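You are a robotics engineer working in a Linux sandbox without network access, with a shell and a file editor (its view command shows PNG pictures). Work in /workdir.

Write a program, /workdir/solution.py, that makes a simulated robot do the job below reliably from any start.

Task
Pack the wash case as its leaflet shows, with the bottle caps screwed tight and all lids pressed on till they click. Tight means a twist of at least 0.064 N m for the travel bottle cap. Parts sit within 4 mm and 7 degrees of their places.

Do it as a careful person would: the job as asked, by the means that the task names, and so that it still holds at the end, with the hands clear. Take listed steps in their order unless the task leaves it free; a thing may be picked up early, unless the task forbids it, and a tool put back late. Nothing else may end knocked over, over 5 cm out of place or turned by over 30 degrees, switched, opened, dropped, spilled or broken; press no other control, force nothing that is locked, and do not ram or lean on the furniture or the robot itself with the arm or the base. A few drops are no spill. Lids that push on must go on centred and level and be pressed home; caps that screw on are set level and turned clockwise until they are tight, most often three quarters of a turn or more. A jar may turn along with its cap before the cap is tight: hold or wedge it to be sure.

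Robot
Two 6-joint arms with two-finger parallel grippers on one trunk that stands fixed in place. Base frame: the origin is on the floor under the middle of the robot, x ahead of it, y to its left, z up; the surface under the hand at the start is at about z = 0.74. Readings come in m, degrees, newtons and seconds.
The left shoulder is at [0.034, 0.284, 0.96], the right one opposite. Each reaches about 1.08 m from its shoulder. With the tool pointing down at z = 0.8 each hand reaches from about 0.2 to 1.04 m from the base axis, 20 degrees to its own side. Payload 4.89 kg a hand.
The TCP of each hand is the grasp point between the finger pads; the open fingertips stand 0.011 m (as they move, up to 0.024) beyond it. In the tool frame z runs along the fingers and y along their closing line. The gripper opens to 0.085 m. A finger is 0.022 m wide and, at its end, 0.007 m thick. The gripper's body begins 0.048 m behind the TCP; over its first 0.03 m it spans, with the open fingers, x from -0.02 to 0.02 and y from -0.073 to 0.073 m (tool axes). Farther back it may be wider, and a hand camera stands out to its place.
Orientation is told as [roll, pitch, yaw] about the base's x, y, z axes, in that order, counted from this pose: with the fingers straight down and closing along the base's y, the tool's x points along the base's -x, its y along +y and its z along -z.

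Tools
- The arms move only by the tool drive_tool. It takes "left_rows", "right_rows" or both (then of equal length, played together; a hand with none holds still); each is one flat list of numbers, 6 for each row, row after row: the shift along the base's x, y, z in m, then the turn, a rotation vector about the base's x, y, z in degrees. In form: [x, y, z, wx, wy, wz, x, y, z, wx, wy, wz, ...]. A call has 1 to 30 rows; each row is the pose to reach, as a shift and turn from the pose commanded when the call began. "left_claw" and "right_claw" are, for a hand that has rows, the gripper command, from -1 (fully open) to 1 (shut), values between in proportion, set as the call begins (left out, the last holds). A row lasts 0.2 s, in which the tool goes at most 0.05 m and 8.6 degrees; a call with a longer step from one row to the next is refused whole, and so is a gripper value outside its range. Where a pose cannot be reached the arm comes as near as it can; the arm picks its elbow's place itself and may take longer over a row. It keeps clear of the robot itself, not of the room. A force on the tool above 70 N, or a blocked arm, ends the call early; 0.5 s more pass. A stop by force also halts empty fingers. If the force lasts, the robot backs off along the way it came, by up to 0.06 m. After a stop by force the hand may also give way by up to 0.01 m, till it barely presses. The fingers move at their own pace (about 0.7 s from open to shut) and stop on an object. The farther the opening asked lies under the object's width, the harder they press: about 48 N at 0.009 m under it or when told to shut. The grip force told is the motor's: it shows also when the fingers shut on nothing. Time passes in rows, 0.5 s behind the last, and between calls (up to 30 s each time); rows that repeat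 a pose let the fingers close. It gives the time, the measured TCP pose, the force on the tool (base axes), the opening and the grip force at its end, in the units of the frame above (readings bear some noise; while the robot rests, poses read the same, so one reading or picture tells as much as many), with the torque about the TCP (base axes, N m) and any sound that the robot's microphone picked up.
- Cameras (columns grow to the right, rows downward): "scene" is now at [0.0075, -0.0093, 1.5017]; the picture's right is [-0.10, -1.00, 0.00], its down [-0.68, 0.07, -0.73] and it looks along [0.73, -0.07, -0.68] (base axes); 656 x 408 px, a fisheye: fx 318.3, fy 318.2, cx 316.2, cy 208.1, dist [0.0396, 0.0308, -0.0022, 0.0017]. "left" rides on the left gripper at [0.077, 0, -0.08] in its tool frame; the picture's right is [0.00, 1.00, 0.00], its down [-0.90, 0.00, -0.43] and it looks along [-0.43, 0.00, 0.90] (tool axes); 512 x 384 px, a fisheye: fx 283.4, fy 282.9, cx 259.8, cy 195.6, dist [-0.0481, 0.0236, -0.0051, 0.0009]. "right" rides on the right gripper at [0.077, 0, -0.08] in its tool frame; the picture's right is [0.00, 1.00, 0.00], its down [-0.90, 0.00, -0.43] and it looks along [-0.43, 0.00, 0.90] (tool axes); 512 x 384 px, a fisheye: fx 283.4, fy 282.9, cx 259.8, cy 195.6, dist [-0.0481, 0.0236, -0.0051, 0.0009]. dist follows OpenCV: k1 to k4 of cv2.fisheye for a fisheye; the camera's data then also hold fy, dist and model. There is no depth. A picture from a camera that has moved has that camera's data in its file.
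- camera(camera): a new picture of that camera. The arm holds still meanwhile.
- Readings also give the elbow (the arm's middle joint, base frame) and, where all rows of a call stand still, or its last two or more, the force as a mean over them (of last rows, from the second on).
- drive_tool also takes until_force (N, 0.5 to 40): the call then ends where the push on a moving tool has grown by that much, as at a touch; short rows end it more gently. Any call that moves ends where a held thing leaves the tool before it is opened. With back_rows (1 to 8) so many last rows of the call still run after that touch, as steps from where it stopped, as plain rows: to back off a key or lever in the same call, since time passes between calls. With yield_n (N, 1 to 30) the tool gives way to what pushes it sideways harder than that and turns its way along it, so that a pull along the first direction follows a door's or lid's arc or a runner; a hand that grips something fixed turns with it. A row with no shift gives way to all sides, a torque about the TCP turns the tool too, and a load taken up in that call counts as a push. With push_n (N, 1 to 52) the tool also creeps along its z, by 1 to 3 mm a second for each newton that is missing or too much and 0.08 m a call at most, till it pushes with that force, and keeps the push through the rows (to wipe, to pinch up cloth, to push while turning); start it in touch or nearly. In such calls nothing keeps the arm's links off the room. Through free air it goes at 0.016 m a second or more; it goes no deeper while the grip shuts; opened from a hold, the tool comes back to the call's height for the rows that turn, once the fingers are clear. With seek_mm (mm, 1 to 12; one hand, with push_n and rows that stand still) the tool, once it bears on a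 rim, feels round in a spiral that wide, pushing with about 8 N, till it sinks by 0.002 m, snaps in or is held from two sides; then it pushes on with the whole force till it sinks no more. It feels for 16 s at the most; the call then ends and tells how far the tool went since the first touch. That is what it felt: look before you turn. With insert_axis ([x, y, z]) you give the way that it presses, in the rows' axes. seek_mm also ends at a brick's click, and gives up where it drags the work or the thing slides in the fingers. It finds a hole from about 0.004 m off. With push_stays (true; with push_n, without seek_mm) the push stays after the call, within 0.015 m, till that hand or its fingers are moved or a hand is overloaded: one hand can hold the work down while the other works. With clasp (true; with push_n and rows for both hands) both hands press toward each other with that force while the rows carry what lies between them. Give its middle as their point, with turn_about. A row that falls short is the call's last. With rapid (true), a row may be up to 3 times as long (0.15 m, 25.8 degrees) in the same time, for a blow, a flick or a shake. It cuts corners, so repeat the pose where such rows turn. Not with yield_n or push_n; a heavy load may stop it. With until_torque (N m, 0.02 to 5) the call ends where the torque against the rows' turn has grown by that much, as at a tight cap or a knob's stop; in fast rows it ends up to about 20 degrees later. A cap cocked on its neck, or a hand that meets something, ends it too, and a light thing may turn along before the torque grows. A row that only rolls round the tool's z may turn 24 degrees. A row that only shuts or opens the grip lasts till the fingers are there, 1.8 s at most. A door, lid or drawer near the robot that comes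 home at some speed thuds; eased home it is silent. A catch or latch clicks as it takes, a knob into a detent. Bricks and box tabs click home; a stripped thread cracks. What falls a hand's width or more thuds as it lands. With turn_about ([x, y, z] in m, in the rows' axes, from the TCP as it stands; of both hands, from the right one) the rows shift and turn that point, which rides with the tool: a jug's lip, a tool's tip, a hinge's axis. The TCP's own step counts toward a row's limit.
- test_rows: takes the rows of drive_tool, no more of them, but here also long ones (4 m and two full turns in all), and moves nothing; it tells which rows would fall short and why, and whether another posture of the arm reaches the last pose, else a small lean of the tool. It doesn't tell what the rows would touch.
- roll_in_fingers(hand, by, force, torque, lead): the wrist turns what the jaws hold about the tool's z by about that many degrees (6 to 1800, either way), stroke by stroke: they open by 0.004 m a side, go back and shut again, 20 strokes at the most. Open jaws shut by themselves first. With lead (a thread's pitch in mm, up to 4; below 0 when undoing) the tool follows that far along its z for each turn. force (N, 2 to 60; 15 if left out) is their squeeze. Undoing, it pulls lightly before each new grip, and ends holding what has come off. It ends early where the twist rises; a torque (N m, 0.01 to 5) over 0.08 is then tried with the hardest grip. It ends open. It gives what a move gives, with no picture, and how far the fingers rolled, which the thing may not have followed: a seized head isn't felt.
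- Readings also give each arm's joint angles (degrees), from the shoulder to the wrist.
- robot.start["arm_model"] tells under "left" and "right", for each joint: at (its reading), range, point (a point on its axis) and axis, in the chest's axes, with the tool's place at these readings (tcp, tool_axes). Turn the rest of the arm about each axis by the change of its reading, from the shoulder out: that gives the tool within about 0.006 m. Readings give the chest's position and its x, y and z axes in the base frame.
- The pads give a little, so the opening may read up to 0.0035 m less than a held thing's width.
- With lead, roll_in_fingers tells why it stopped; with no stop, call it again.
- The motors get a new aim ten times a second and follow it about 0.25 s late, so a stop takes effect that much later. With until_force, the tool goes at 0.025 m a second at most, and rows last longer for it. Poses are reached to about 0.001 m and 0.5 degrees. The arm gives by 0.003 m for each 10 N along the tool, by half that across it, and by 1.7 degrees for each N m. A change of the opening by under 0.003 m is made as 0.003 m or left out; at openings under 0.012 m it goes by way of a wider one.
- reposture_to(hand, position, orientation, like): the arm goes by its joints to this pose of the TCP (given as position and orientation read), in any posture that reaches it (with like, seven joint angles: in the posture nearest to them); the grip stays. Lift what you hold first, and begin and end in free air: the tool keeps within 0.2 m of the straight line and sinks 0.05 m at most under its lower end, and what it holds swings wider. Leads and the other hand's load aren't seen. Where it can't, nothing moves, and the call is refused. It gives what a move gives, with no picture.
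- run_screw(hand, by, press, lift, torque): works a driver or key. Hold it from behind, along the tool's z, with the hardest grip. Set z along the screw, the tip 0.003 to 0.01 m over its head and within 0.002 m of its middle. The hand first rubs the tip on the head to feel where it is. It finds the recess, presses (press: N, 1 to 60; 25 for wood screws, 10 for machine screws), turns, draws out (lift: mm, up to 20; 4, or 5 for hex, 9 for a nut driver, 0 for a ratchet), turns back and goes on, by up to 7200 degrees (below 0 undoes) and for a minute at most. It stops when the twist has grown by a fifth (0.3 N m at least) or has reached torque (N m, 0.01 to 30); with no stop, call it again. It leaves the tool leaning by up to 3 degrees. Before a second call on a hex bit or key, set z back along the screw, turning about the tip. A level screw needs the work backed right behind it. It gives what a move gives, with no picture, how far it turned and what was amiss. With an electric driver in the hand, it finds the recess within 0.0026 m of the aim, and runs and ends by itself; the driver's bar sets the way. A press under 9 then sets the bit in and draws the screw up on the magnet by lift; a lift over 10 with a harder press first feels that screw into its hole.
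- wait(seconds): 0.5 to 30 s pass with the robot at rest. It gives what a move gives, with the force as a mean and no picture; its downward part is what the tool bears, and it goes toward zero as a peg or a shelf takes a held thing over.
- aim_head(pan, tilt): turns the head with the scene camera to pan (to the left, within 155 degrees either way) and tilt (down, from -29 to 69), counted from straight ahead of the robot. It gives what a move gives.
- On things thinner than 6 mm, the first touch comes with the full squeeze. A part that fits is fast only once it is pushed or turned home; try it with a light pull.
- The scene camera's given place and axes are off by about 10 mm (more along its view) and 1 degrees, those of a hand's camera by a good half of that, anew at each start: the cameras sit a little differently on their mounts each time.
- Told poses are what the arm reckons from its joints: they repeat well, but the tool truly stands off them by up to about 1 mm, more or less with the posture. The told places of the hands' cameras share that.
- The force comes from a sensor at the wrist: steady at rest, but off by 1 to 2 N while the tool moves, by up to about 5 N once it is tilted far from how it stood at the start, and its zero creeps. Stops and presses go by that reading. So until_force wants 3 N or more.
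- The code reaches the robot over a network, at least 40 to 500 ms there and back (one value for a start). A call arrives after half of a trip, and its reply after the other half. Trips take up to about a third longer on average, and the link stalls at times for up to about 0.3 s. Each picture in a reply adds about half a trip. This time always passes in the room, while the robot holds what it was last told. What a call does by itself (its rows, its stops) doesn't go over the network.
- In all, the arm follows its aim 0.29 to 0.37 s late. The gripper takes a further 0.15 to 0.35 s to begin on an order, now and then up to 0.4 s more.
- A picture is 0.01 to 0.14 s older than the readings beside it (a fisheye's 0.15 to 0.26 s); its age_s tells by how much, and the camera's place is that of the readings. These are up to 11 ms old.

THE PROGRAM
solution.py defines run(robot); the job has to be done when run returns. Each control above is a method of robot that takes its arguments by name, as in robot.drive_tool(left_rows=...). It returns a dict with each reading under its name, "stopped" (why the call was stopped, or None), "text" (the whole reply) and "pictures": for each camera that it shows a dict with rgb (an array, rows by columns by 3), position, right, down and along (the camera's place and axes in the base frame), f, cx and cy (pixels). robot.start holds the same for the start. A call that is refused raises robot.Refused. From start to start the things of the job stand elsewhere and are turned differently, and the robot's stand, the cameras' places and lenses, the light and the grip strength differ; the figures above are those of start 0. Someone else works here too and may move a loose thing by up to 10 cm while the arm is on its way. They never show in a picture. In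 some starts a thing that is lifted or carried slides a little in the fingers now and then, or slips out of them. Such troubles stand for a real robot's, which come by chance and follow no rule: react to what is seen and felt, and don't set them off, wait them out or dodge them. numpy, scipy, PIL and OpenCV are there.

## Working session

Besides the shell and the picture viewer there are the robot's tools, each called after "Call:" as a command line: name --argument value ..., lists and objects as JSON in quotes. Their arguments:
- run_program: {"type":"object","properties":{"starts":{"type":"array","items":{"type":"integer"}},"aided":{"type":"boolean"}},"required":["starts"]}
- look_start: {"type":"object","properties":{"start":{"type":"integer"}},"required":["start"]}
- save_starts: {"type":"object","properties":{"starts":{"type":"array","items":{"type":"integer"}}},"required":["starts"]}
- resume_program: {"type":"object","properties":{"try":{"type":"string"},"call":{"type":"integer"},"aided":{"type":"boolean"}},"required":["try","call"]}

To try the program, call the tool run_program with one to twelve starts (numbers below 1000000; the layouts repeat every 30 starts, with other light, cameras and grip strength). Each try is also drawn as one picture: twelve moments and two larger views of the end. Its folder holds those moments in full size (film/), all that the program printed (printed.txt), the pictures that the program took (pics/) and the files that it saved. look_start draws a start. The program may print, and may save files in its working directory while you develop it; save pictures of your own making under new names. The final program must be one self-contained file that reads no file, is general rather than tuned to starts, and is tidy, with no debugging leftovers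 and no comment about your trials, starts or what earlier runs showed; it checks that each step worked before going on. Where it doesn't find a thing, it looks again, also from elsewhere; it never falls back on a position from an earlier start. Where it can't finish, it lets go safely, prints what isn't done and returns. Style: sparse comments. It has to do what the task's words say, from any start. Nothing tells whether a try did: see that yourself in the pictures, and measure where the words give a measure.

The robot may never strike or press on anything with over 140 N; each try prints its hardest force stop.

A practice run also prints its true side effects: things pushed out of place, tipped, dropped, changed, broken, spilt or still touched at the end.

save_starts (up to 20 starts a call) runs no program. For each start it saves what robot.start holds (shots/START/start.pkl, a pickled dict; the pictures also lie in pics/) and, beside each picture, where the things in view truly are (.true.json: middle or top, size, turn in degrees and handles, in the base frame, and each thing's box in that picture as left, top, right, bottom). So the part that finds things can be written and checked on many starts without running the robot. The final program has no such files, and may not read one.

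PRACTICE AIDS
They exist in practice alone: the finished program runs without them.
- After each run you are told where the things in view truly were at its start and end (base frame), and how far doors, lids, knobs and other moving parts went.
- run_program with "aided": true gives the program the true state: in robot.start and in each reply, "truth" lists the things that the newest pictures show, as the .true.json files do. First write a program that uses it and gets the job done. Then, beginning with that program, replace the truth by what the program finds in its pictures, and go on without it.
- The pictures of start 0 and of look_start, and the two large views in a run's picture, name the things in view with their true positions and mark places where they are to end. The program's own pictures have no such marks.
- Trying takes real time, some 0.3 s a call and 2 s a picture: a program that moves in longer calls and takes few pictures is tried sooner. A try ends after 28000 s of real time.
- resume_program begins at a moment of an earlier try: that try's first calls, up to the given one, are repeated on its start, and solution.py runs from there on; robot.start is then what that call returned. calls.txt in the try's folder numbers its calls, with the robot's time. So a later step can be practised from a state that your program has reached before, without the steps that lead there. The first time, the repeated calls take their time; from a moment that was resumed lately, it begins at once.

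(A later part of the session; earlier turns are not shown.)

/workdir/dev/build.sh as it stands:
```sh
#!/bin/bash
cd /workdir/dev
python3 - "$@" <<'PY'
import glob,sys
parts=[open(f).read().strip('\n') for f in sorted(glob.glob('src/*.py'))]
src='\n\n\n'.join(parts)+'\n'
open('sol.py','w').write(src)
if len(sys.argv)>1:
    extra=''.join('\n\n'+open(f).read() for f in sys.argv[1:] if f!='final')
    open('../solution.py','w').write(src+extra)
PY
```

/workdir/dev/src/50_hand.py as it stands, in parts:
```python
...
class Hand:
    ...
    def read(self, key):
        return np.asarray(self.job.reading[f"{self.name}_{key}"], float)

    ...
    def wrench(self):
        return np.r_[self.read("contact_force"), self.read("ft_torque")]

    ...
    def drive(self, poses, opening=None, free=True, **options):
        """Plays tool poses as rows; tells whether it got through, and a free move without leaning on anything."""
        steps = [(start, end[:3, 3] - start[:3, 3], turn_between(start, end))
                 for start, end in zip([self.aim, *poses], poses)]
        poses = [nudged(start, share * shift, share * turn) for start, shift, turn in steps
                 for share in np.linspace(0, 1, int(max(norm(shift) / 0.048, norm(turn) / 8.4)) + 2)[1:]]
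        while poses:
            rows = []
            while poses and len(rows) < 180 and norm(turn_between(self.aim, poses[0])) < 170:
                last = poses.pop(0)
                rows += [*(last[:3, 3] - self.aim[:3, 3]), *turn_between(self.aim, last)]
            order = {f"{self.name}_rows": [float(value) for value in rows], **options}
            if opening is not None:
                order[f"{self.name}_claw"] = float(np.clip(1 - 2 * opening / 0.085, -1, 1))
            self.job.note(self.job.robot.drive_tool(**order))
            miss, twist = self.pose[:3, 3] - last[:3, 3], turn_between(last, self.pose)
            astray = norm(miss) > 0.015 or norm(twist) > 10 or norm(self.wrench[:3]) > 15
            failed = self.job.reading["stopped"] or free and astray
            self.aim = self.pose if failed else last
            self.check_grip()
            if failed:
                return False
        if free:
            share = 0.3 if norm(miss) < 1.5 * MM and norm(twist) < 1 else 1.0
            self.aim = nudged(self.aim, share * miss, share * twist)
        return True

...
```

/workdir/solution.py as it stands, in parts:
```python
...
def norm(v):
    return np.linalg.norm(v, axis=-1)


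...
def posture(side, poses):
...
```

```bash
cd /workdir/dev; cat src/60_job.py
```

```text
# ---------------------------------------------------------------- the job

# The twist at which a cap counts as tight, well above the 0.064 N m asked, and the push that holds its bottle.
TIGHT_TWIST, WEDGING_PUSH = 0.095, 20
# Degrees of thread. A tilted hand feels twist that is not there, so only a jam stops the cap short of them.
THREAD, JAM_TWIST = 540, 0.3


class Job:
    def __init__(self, robot):
        self.robot, self.reading = robot, robot.start
        self.sounds = ""
        things = {"wash case": Thing("wash case", CASE)}
        for name, kind, host, seat in PACKING:
            things[name] = Thing(name, kind, things[host], seat)
        self.case, *self.parts = things.values()
        self.world = World(list(things.values()))
        self.hands = [Hand(self, "right"), Hand(self, "left")]

    def note(self, reading):
        self.reading = reading
        self.sounds += "".join(line for line in reading["text"].splitlines() if "heard" in line)

    # ------------------------------------------------------------ looking

    def view_of(self, hand, target, distance, turn=0, slant=0):
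        """A picture of the target, in a list that is empty if the hand cannot get there."""
        pose = hand.viewpoint(target, distance, turn, slant)
        if pose is None:
            return []
        hand.other.park()
        try:
            hand.travel(pose)
        except NoWay:
            return []
        return [hand.picture()]

    def survey(self):
        world, pictures = self.world, self.robot.start["pictures"]
        first = [View(pictures["scene"])] + [View(pictures[hand.name], hand) for hand in self.hands]
        for pan in (0, -45, 45, None):
            world.table = find_table(first)
            if world.table is not None:
                break
            if pan is None:
                raise Trouble("the table is not in sight")
            self.note(self.robot.aim_head(pan=pan, tilt=40))
            first.append(View(self.robot.camera(camera="scene")["pictures"]["scene"]))
        world.leaflet = find_leaflet(first, world.table)
        views = []
        for hand in self.hands:
            views += self.calibrate(hand, first)
            world.table = find_table(views + first[:len(views) < 8], world.table)
        world.leaflet = find_leaflet(views, world.table)
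        world.search(views)

    def calibrate(self, hand, first):
        """Finds how the hand's camera sits on its mount, from pictures of the case; gives them."""
        world, case = self.world, self.case
        spots = [(-0.1, 0.3), (0.08, 0.3)] if hand.side > 0 else [(0.03, -0.2), (-0.1, -0.33)]
        for attempt in range(4):
            hand.mount, hand.calibrated = hand.told_mount, False
            far = [view for x, y in spots for view in self.view_of(hand, (world.table @ upright(x, y))[:3, 3], 0.33)]
            guesses = world.candidates(CASE, far if attempt else first + far, 1) or [world.table]
            near = self.view_of(hand, guesses[0][:3, 3] + CASE.height * UP, 0.31)
            guesses = [guess @ turn for guess in near and world.candidates(CASE, near, 1) for turn in turns(CASE)]
            fits = [world.measure(case, near, np.array([15, 15, 6, 1, 1, 6]), guess, reach=10) for guess in guesses]
            if not any(found.sure for found in fits):
                continue
            pose = max(fits, key=lambda found: found.matched).pose
            pose = upright(*pose[:2, 3], TABLE, yaw_of(pose))
            for turn in (-100, 0, 100):
                near += self.view_of(hand, pose[:3, 3] + CASE.height * UP, 0.21, turn)
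            for views, reach in ((near, 24), (near + far, 8)):
                masks = [world.fingers(view) for view in views]
                pose = fit(CASE, pose, views, masks, ROUGHLY, reach=reach, calibrate=True).pose
                hand.calibrated = True
            checks = [world.measure(case, [view], FIXED, pose, reach=2) for view in near]
            if len(near) >= 3 and all(check.sure for check in checks):
                return far + near
        raise Trouble(f"the {hand.name} camera does not find the wash case")

    def hand_for(self, target):
        return max(self.hands, key=lambda hand: 9 * bool(hand.load) + hand.side * target[1] - 0.15 * hand.parked)

    def lookouts(self):
        return put(self.world.table, np.array([(-0.14, 0.33, 0), (0.1, 0.35, 0), (-0.14, 0, 0),
                                               (-0.14, -0.33, 0), (0.1, -0.33, 0)]))

    def find(self, *wanted):
        """Looks round for things that are missing: the wanted ones, and those not looked for yet."""
        for thing in wanted:
            thing.sought = False
        for _ in self.world.things:
            thing = next((thing for thing in self.world.missing() if not thing.sought), None)
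            if thing is None:
                break
            if not thing.fallen:
                self.find_upright(thing)
            if thing.local is None and thing is not self.case:
                thing.fallen = True
                self.find_fallen(thing)
            thing.sought = True
        for thing in wanted:
            if thing.pose is None:
                raise Trouble(f"the {thing.name} is not to be found")

    def find_upright(self, thing):
        spots = [(thing.last_seen, 0.3, 0)] * (thing.last_seen is not None)
        spots += [(target, distance, turn) for distance, turn in ((0.3, 0), (0.25, 110)) for target in self.lookouts()]
        for target, distance, turn in spots:
            for view in self.view_of(self.hand_for(target), target, distance, turn):
                self.world.observe(view)
            if thing.local is not None:
                return

    def find_fallen(self, part):
        """Looks from several sides for a part that may lie any way round, on the table or on other things."""
        def views_round(target, distance):
            hand = self.hand_for(target)
            return [view for turn, slant in ((-75, 27), (0, 27), (0, 0), (75, 27))
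                    for view in self.view_of(hand, target, distance, turn, slant)]

        def points():
            if part.last_seen is not None:
                yield part.last_seen
            for target in [part.last_seen] * (part.last_seen is not None) + list(self.lookouts()):
                yield from self.world.sightings(part.kind, views_round(target, 0.33))

        for point in points():
            views = views_round(point, 0.22)
            if self.world.landed_home(part, views) or self.world.recognise(part, views, point):
                self.world.observe(min(views, key=lambda view: view.pose[2, 2]))
                return

    def look(self, hand, *wanted, within=0.012):
        """Takes a picture and updates what it shows; a wanted thing must still be about where it was."""
        before = [put(thing.pose, thing.kind.points) for thing in wanted]
        view = hand.picture()
        if hand.load:
            self.follow_slide(hand, view)
        self.world.observe(view, wanted)
        for thing, points in zip(wanted, before):
            sight = unit(points - view.pose[:3, 3])
            if thing.pose is None or norm(np.cross(put(thing.pose, thing.kind.points) - points, sight)).max() > within:
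                raise Moved(f"the {thing.name} has moved")
        return view

    def follow_slide(self, hand, view):
        """Keeps track of how the held part sits in the fingers."""
        def share(local):
            return self.world.measure(part, [view], FIXED, hand.pose @ local, reach=2, lenient=True).share

        part = hand.load
        slid = part.imprint.follow(view, part.local)
        if slid is not None:
            part.local = max(part.local, slid, key=share)
        shape = view.cover([put(part.pose, solid.points) for solid in part.kind.seen]) > self.world.fingers(view)
        filled = view.where(part.kind.colour)[shape].sum() > 0.5 * shape.sum()
        if not part.fallen and not filled and share(part.local) < 0.3:
            part.fallen = True
            raise Moved(f"the {part.name} has shifted in the fingers")

    def refine(self, thing, view):
        """Measures a thing in its place more closely; tells how well it matched."""
        found = self.world.measure(thing, [view], SEATED, reach=4)
        if found.sure and thing.host:
            thing.set(found.update(thing.pose), thing.parent)
        return found

    # ------------------------------------------------------------ carrying

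    def homes(self, part):
        return lifted(part.home @ turns(part.kind), (part.seat.loose + 1) * MM)

    def free_spots(self, part, around):
        """Poses on the table, near a point, at which the part is clear of everything, whichever way it lies."""
        world = self.world
        size = max(part.kind.radius, part.kind.height / 2)
        grid = plan_grid(world.table, TABLE_SIZE, 0.025, TABLE).reshape(-1, 3)
        gap = np.minimum(world.room_gap(grid), world.edge_gap(grid) - 0.02)
        for thing in world.standing():
            shadow = put(thing.pose, thing.kind.skin[::3])[:, :2]
            gap = np.minimum(gap, norm(grid[:, None, :2] - shadow).min(1))
        cost, spots = norm(grid - around) - 2 * np.minimum(gap, 0.1) + np.where(gap > size + 0.025, 0, 9 - gap), []
        while len(spots) < 8 and (cost.min() < 8 or not spots):
            spots.append(grid[cost.argmin()])
            cost[norm(grid - spots[-1]) < 0.06] = np.inf
        return np.array([upright(*spot) @ turn for spot in spots for turn in YAWS[::3]])

    def pick(self, part, hand, grip):
        hold = grip.hold
        hand.other.park()
        low = part.pose @ grip.grasp
        above = highest(part.pose, part.kind.points) + 0.012 - lowest(low, np.vstack(gripper(wide(hold))))
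        hand.travel(hand.raised(backed_off(low, above), wide(hold)), wide(hold))
        for height in (above, 0):
            self.look(hand, part)
            low = part.pose @ grip.grasp
            if np.isinf(work_cost(hand, low[None], wide(hold), margin=LEEWAY)[0]):
                raise Moved(f"something stands in the way of the {part.name}")
            start = backed_off(low, above)
            hand.go(lifted(start, hand.aim[2, 3] - start[2, 3]))
            if not hand.go(backed_off(low, height), 0.005, rest=2, until_force=7):
                part.lose()
                raise Trouble(f"the fingers met something beside the {part.name}")
        pose = part.pose
        self.look(hand, part, within=0.005)
        part.set(pose, part.parent)
        part.last_seen, part.rest, part.turned = part.middle, grip.rest, 0.0
        hand.grip((hold.width - part.kind.squeeze) * MM, free=False)
        if not hand.holds(hold) or not self.take_over(hand, part, hold):
            hand.grip(wide(hold))
            part.lose()
            raise Trouble(f"the fingers did not take the {part.name} as meant")

    def take_over(self, hand, part, hold):
        """Measures how the part sits in the shut fingers; tells whether that is about as planned."""
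        view = hand.picture()
        closing, across = hand.pose[:3, 1], unit(hand.pose[:3, 0] * (1, 1, 0))
        held = put(part.pose, np.array([[0, 0, (hold.tips + 5) * MM]]))[0]
        part.set(shifted(part.pose, closing * dot(hand.pose[:3, 3] - held, closing)), part.parent)
        found = self.world.measure(part, [view], GRIPPED, reach=5)
        fits = [self.world.measure(part, [view], GRIPPED, shifted(part.pose, off * across), reach=5, lenient=True)
                for off in np.arange(-42, 43, 3) * MM]
        far = [other.matched for other in fits if norm(other.pose[:3, 3] - part.pose[:3, 3]) > 7 * MM]
        part.doubted = not part.doubted and max(far) > 1.2 * found.matched + 4
        if part.doubted:
            return False
        part.hold = hold
        part.set(found.pose if found.share > 0.4 else part.pose, hand)
        part.imprint = Imprint(part, view, self.world.fingers(view))
        return True

    def set_down(self, hand, spots):
        """Puts the held part on the best of the spots or, if the hand can reach none, on whatever is below."""
        part = hand.load
        goal, cost = best_placing(hand, part, wide(part.hold), part.local, spots @ part.rest, LEEWAY)
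        if np.isinf(cost):
            goal, part.fallen = lifted(part.pose, TABLE - lowest(part.pose, part.kind.points)), True
        hand.travel(lifted(goal @ inverse(part.local), part.kind.headroom * MM))
        self.look(hand)
        hand.go(lifted(goal @ inverse(part.local), -0.006), 0.0015, free=False, until_force=5)
        part.fallen |= abs(part.pose[2, 3] - goal[2, 3]) > 5 * MM
        part.set(goal)
        hand.grip(wide(part.hold), free=False)
        hand.rise(rest=2)
        if part.fallen:
            part.lose()
        else:
            self.look(hand)

    def place(self, hand):
        """Sets the held part into its place; where it lands on a rim, tries beside, or with a corner first."""
        part = hand.load
        seat, centring = part.seat, Centring(part)
        if self.case.pose is None:
            self.find(self.case)
        goal, cost = best_placing(hand, part, ajar(part.hold), part.local, self.homes(part), LEEWAY)
        if np.isinf(cost):
            raise Trouble(f"the {part.name} cannot be put in as it is held")
        turn = upright(yaw=yaw_of(inverse(part.home) @ goal))

        def tool_at(offset):
            return part.home @ turn @ offset @ inverse(part.local)

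        def crowding(offsets):
            return self.world.crowding(hand, tool_at(offsets), hand.opening, margin=LEEWAY).sum()

        straight = np.array([upright(z=height * MM) for height in (seat.rim + 2.5, seat.rim - 3.5, seat.loose - 6.5)])
        hand.travel(tool_at(lifted(straight[0], (part.kind.headroom - 2) * MM)))
        corners = sorted((way for way in corner_ways(part) if np.isfinite(crowding(way[:-1]))), key=crowding)
        for attempt in range(12):
            self.refine(part.host, self.look(hand, self.case))
            if corners and attempt % 3:
                corners.append(corners.pop(0))
                self.lower(hand, tool_at(corners[-1]))
            else:
                felt = self.lower(hand, shifted(tool_at(straight), centring.best))
                centring.blocked(felt, part.home[2, 3] + seat.rim * MM - hand.pose[2, 3],
                                 part.pose[:3, 3] - hand.pose[:3, 3])
            height = (part.pose[2, 3] - part.home[2, 3]) / MM
            if not seat.loose - 5 < height < seat.rim + 6:
                break
            if height < seat.loose + max(2.2, (seat.rim - seat.loose) / 3):
                part.set(part.set_in @ turn, part.host)
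                hand.grip(ajar(part.hold), free=False)
                return
            hand.go(lifted(hand.aim, 0.016), 0.005, rest=1)
        raise Trouble(f"the {part.name} does not go in")

    def lower(self, hand, way):
        """Takes the held part past a rim and, if nothing bears it there, on down; gives what it felt at the rim."""
        entry, *passing, bottom = way
        hand.go(lifted(entry, max(hand.aim[2, 3] - entry[2, 3], 6 * MM)))
        if not hand.go(lifted(entry, 1.5 * MM), 0.005, rest=2, until_force=6):
            return np.zeros(6)
        hand.go(entry, rest=1)
        free = hand.wrench
        for pose in passing:
            hand.go(pose, 0.0015, rest=3, free=False)
        felt = hand.wrench - free
        if felt[2] < 3.5:
            hand.go(bottom, 0.0015, rest=1, free=False, until_force=5)
        return felt

    def fetch(self, part):
        """Takes a part in the hand and grip with which it can be put into its place."""
        plan = None if part.fallen else plan_transfer(self.hands, part, self.homes(part), ajar)
        if plan is None:
            self.stage(part)
        hand, grip = plan
        # In the hand the part will hide its place, so that is measured first, from where the hand will be.
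        goal, _ = best_placing(hand, part, ajar(grip.hold), inverse(grip.grasp), self.homes(part))
        hand.other.park()
        hand.travel(hand.raised(goal @ grip.grasp, wide(grip.hold)), wide(grip.hold))
        self.refine(part.host, self.look(hand, self.case, part))
        self.pick(part, hand, grip)

    def bring(self, part):
        if part.fallen and part.parent in self.hands:
            self.set_down(part.parent, self.free_spots(part, part.last_seen))
            raise Moved(f"the {part.name} is to be gripped anew")
        if part.parent not in self.hands:
            self.fetch(part)
        hand = part.parent
        try:
            self.place(hand)
        except Trouble as trouble:
            if hand.load and not isinstance(trouble, Moved):
                self.set_down(hand, self.free_spots(part, part.last_seen))
            raise
        hand.rise(rest=2)
        if not (self.refine(part, self.look(hand, self.case)).sure
                or any(self.refine(part, view).sure for view in self.view_of(hand, part.middle, 0.2, 40))):
            part.lose()
            raise Trouble(f"the {part.name} is not in its place")

    def stage(self, part):
        """Puts a part where both hands reach it well, and a fallen one nearer to upright, to be taken from there."""
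        spots = self.free_spots(part, (self.world.table @ upright(-0.18, -0.1 if part.middle[1] < 0 else 0.15))[:3, 3])
        plan = plan_transfer(self.hands, part, spots, wide)
        if plan is None:
            part.lose()
            raise Trouble(f"the {part.name} cannot be gripped where it is")
        self.pick(part, *plan)
        self.set_down(plan[0], spots)
        raise Moved(f"the {part.name} is to be gripped anew")

    # ------------------------------------------------------------ fastening

    def screw(self, cap):
        """Runs the cap down its thread, pressing to wedge the bottle, and on till the twist stops it twice running."""
        plan = plan_stroke(self.hands, cap)
        if plan is None:
            raise Trouble(f"no hand can turn the {cap.name}")
        hand, grip, span = plan
        hold = CAP.holds[0]
        hand.other.park()
        hand.travel(hand.raised(cap.pose @ grip, wide(hold)), wide(hold))
        if not (self.refine(cap, self.look(hand, self.case)).sure
                and hand.go(cap.pose @ grip, 0.005, rest=2, until_force=7)):
            cap.lose()
            raise Trouble(f"the {cap.name} does not sit level on its neck")

        def turning(by):
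            held = inverse(cap.pose) @ hand.aim
            return [cap.pose @ upright(yaw=-angle) @ held for angle in np.linspace(0, by, int(abs(by) / 8) + 2)[1:]]

        stops = 0
        while cap.turned < 3 * THREAD:
            hand.grip(0.0, free=False)
            if not hand.holds(hold):
                hand.grip(wide(hold))
                cap.lose()
                raise Trouble(f"the fingers missed the {cap.name}")
            first, angle = hand.pose, 0
            while angle < span - 15 and stops < 2:
                left = THREAD - cap.turned - angle
                by, twist = (min(span - angle, left + 8), JAM_TWIST) if left > 0 else (span - angle, TIGHT_TWIST)
                hand.push(WEDGING_PUSH)
                stops = 0 if hand.push(WEDGING_PUSH, turning(by), until_torque=twist) else stops + 1
                angle = (10 - yaw_of(hand.pose @ inverse(first))) % 360 - 10
            cap.turned += angle
            hand.push(1)
            cap.set(lifted(cap.pose, hand.pose[2, 3] - first[2, 3]), cap.parent)
            hand.grip(ajar(hold) + 4 * MM)
            left = max(THREAD - cap.turned, 0)
            if cap.pose[2, 3] - cap.home[2, 3] > (cap.seat.loose * left / THREAD + 2.2) * MM or stops == 2 and left:
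                cap.lose()
                raise Trouble(f"the {cap.name} binds before it is down")
            if stops == 2:
                cap.set(cap.home, cap.parent)
                return
            hand.drive(turning(-angle))
            hand.go(cap.pose @ grip, rest=2)
        raise Trouble(f"the {cap.name} does not get tight")

    def press(self, lid):
        """Presses the lid's middle with the shut fingers, harder each time, till it clicks."""
        plan = plan_press(self.hands, lid)
        if plan is None:
            raise Trouble(f"no hand can press the {lid.name}")
        hand, touch = plan
        hand.other.park()
        hand.travel(hand.raised(lid.pose @ touch, 0.0), 0.0)
        self.look(hand, self.case)
        if (hand.go(lifted(lid.pose @ touch, 0.006), 0.005, until_force=6)
                and hand.go(lifted(lid.pose @ touch, -0.009), 0.0015, rest=2, free=False, until_force=5)):
            lid.lose()
            raise Trouble(f"the fingers find no {lid.name} to press")
        height = hand.pose[2, 3] - (lid.pose @ touch)[2, 3]
        for force in (20, 32, 43, 52, 52):
            if "snap" not in self.sounds and height < 3.5 * MM:
                hand.push(force)
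                height = hand.pose[2, 3] - (lid.pose @ touch)[2, 3]
        hand.go(lifted(hand.aim, 0.035), 0.01)
        if "snap" not in self.sounds or height > 2.5 * MM:
            print(f"the {lid.name} does not click home; taking it off again")
            lid.set(lifted(lid.pose, max(height, 0)), lid.host)
            self.stage(lid)
        lid.set(lifted(lid.pose, lid.home[2, 3] - lid.pose[2, 3]), lid.host)

    # ------------------------------------------------------------ the whole

    def pack(self, part):
        """Brings and fastens a part, starting over after any trouble that has not come up too often yet."""
        troubles = []
        while not part.done:
            try:
                if part.parent not in self.hands:
                    self.find(self.case, part)
                if part.fallen or part.parent is not part.host:
                    self.sounds = ""
                    self.bring(part)
                if part.seat.fasten:
                    (self.screw if part.seat.fasten == "screw" else self.press)(part)
                    part.recentre()
                part.done = True
            except (Trouble, self.robot.Refused) as trouble:
                troubles.append(str(trouble))
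                if troubles.count(troubles[-1]) > 5 or len(troubles) > 20:
                    raise
                print(f"{trouble}; trying again")

    def finish(self):
        """Puts down whatever is still held, and takes the hands out of the way."""
        for hand in sorted(self.hands, key=lambda hand: hand.parked):
            try:
                if hand.load:
                    self.set_down(hand, self.free_spots(hand.load, hand.load.last_seen))
                elif hand.opening > 5 * MM and hand.read("grasp_force") > 6:
                    hand.grip(hand.opening + 8 * MM)
                hand.park()
            except (Trouble, self.robot.Refused) as trouble:
                print(trouble)


def corner_ways(part):
    """For each corner of an oblong part, its poses against its place as it goes in with that corner first.

    The corner dips past the rim with room to spare and is drawn up against it; then the part is levelled.
    """
    seat, half = part.seat, part.kind.points[:, :2].max(0)
    spare = 1 if seat.fasten else -1
    steps = ((seat.rim + 2.5, 2.5, 4.5), (seat.rim - 2.5, 2.5, 4.5), (seat.rim - 2.5, -1.3, 4.5),
             (seat.rim - 3.5, -1.3, 0), (seat.loose - 3.5, -0.9, 0))
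    for signs in np.array([(1, 1), (-1, -1), (1, -1), (-1, 1)] * part.kind.oblong):
        corner, tip = np.r_[signs * half, 0], np.degrees(np.cross(UP, np.r_[signs / (2 * half), 0]))
        yield np.array([frame(corner + MM * np.r_[signs * spare * out, height], MM * rise * tip) @ frame(-corner)
                        for height, out, rise in steps])


class Centring:
    """Where a part's place is likeliest to be, against where it was seen, given the tries that met a rim."""

    def __init__(self, part):
        steps = np.arange(-3, 3.1, 0.25) * MM
        self.offsets = np.stack(np.meshgrid(steps, steps, [0.0]), -1).reshape(-1, 3)
        self.belief = (1 + (norm(self.offsets) / (0.8 * MM)) ** 2) ** -2.0
        self.covers = bool(part.seat.fasten)

    @property
    def best(self):
        return self.offsets[self.belief.argmax()]

    def blocked(self, wrench, rim_height, foot):
        force, torque = wrench[:3], wrench[3:]
        away = self.offsets - self.best
        self.belief *= 1 - 0.92 * np.exp(-(norm(away) / (0.75 * MM)) ** 4)
        if force[2] > 3:
            contact = (np.array([-torque[1], torque[0]]) + rim_height * force[:2]) / force[2] - foot[:2]
            towards = contact / max(norm(contact), 0.012) * (1 if self.covers else -1)
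            self.belief *= 1 + 0.75 * unit(away[:, :2]) @ towards


def run(robot):
    job = Job(robot)
    try:
        job.survey()
        for part in job.parts:
            job.pack(part)
    except Exception as trouble:
        print(f"Stopped: {trouble}.")
    if job.world.leaflet is not None:
        job.finish()
    left = [part.name for part in job.parts if not part.done]
    print("Not done: " + ", ".join(left) + "." if left else "The wash case is packed and shut.")
```

```bash
cd /workdir/dev; cp -r src src_bak7; python3 - <<'E'
p='src/50_hand.py'
s=open(p).read()
old="""            astray = norm(miss) > 0.015 or norm(twist) > 10 or norm(self.wrench[:3]) > 15
"""
new="""            stretched = posture(self.side, last).bend < 5
            astray = norm(miss) > (0.05 if stretched else 0.015) or norm(twist) > 10 or norm(self.wrench[:3]) > 15
"""
assert s.count(old)==1
open(p,'w').write(s.replace(old,new))
E
./build.sh final; rm -rf /workdir/__pycache__; diff ../solution.py final_v2.py; cp ../solution.py final_v3.py; awk 'length>120' ../solution.py | wc -l; python3 -B -c "
import ast;ast.parse(open('/workdir/solution.py').read())"
```

```text
1180,1181c1180
<             stretched = posture(self.side, last).bend < 5
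<             astray = norm(miss) > (0.05 if stretched else 0.015) or norm(twist) > 10 or norm(self.wrench[:3]) > 15
---
>             astray = norm(miss) > 0.015 or norm(twist) > 10 or norm(self.wrench[:3]) > 15
0
```

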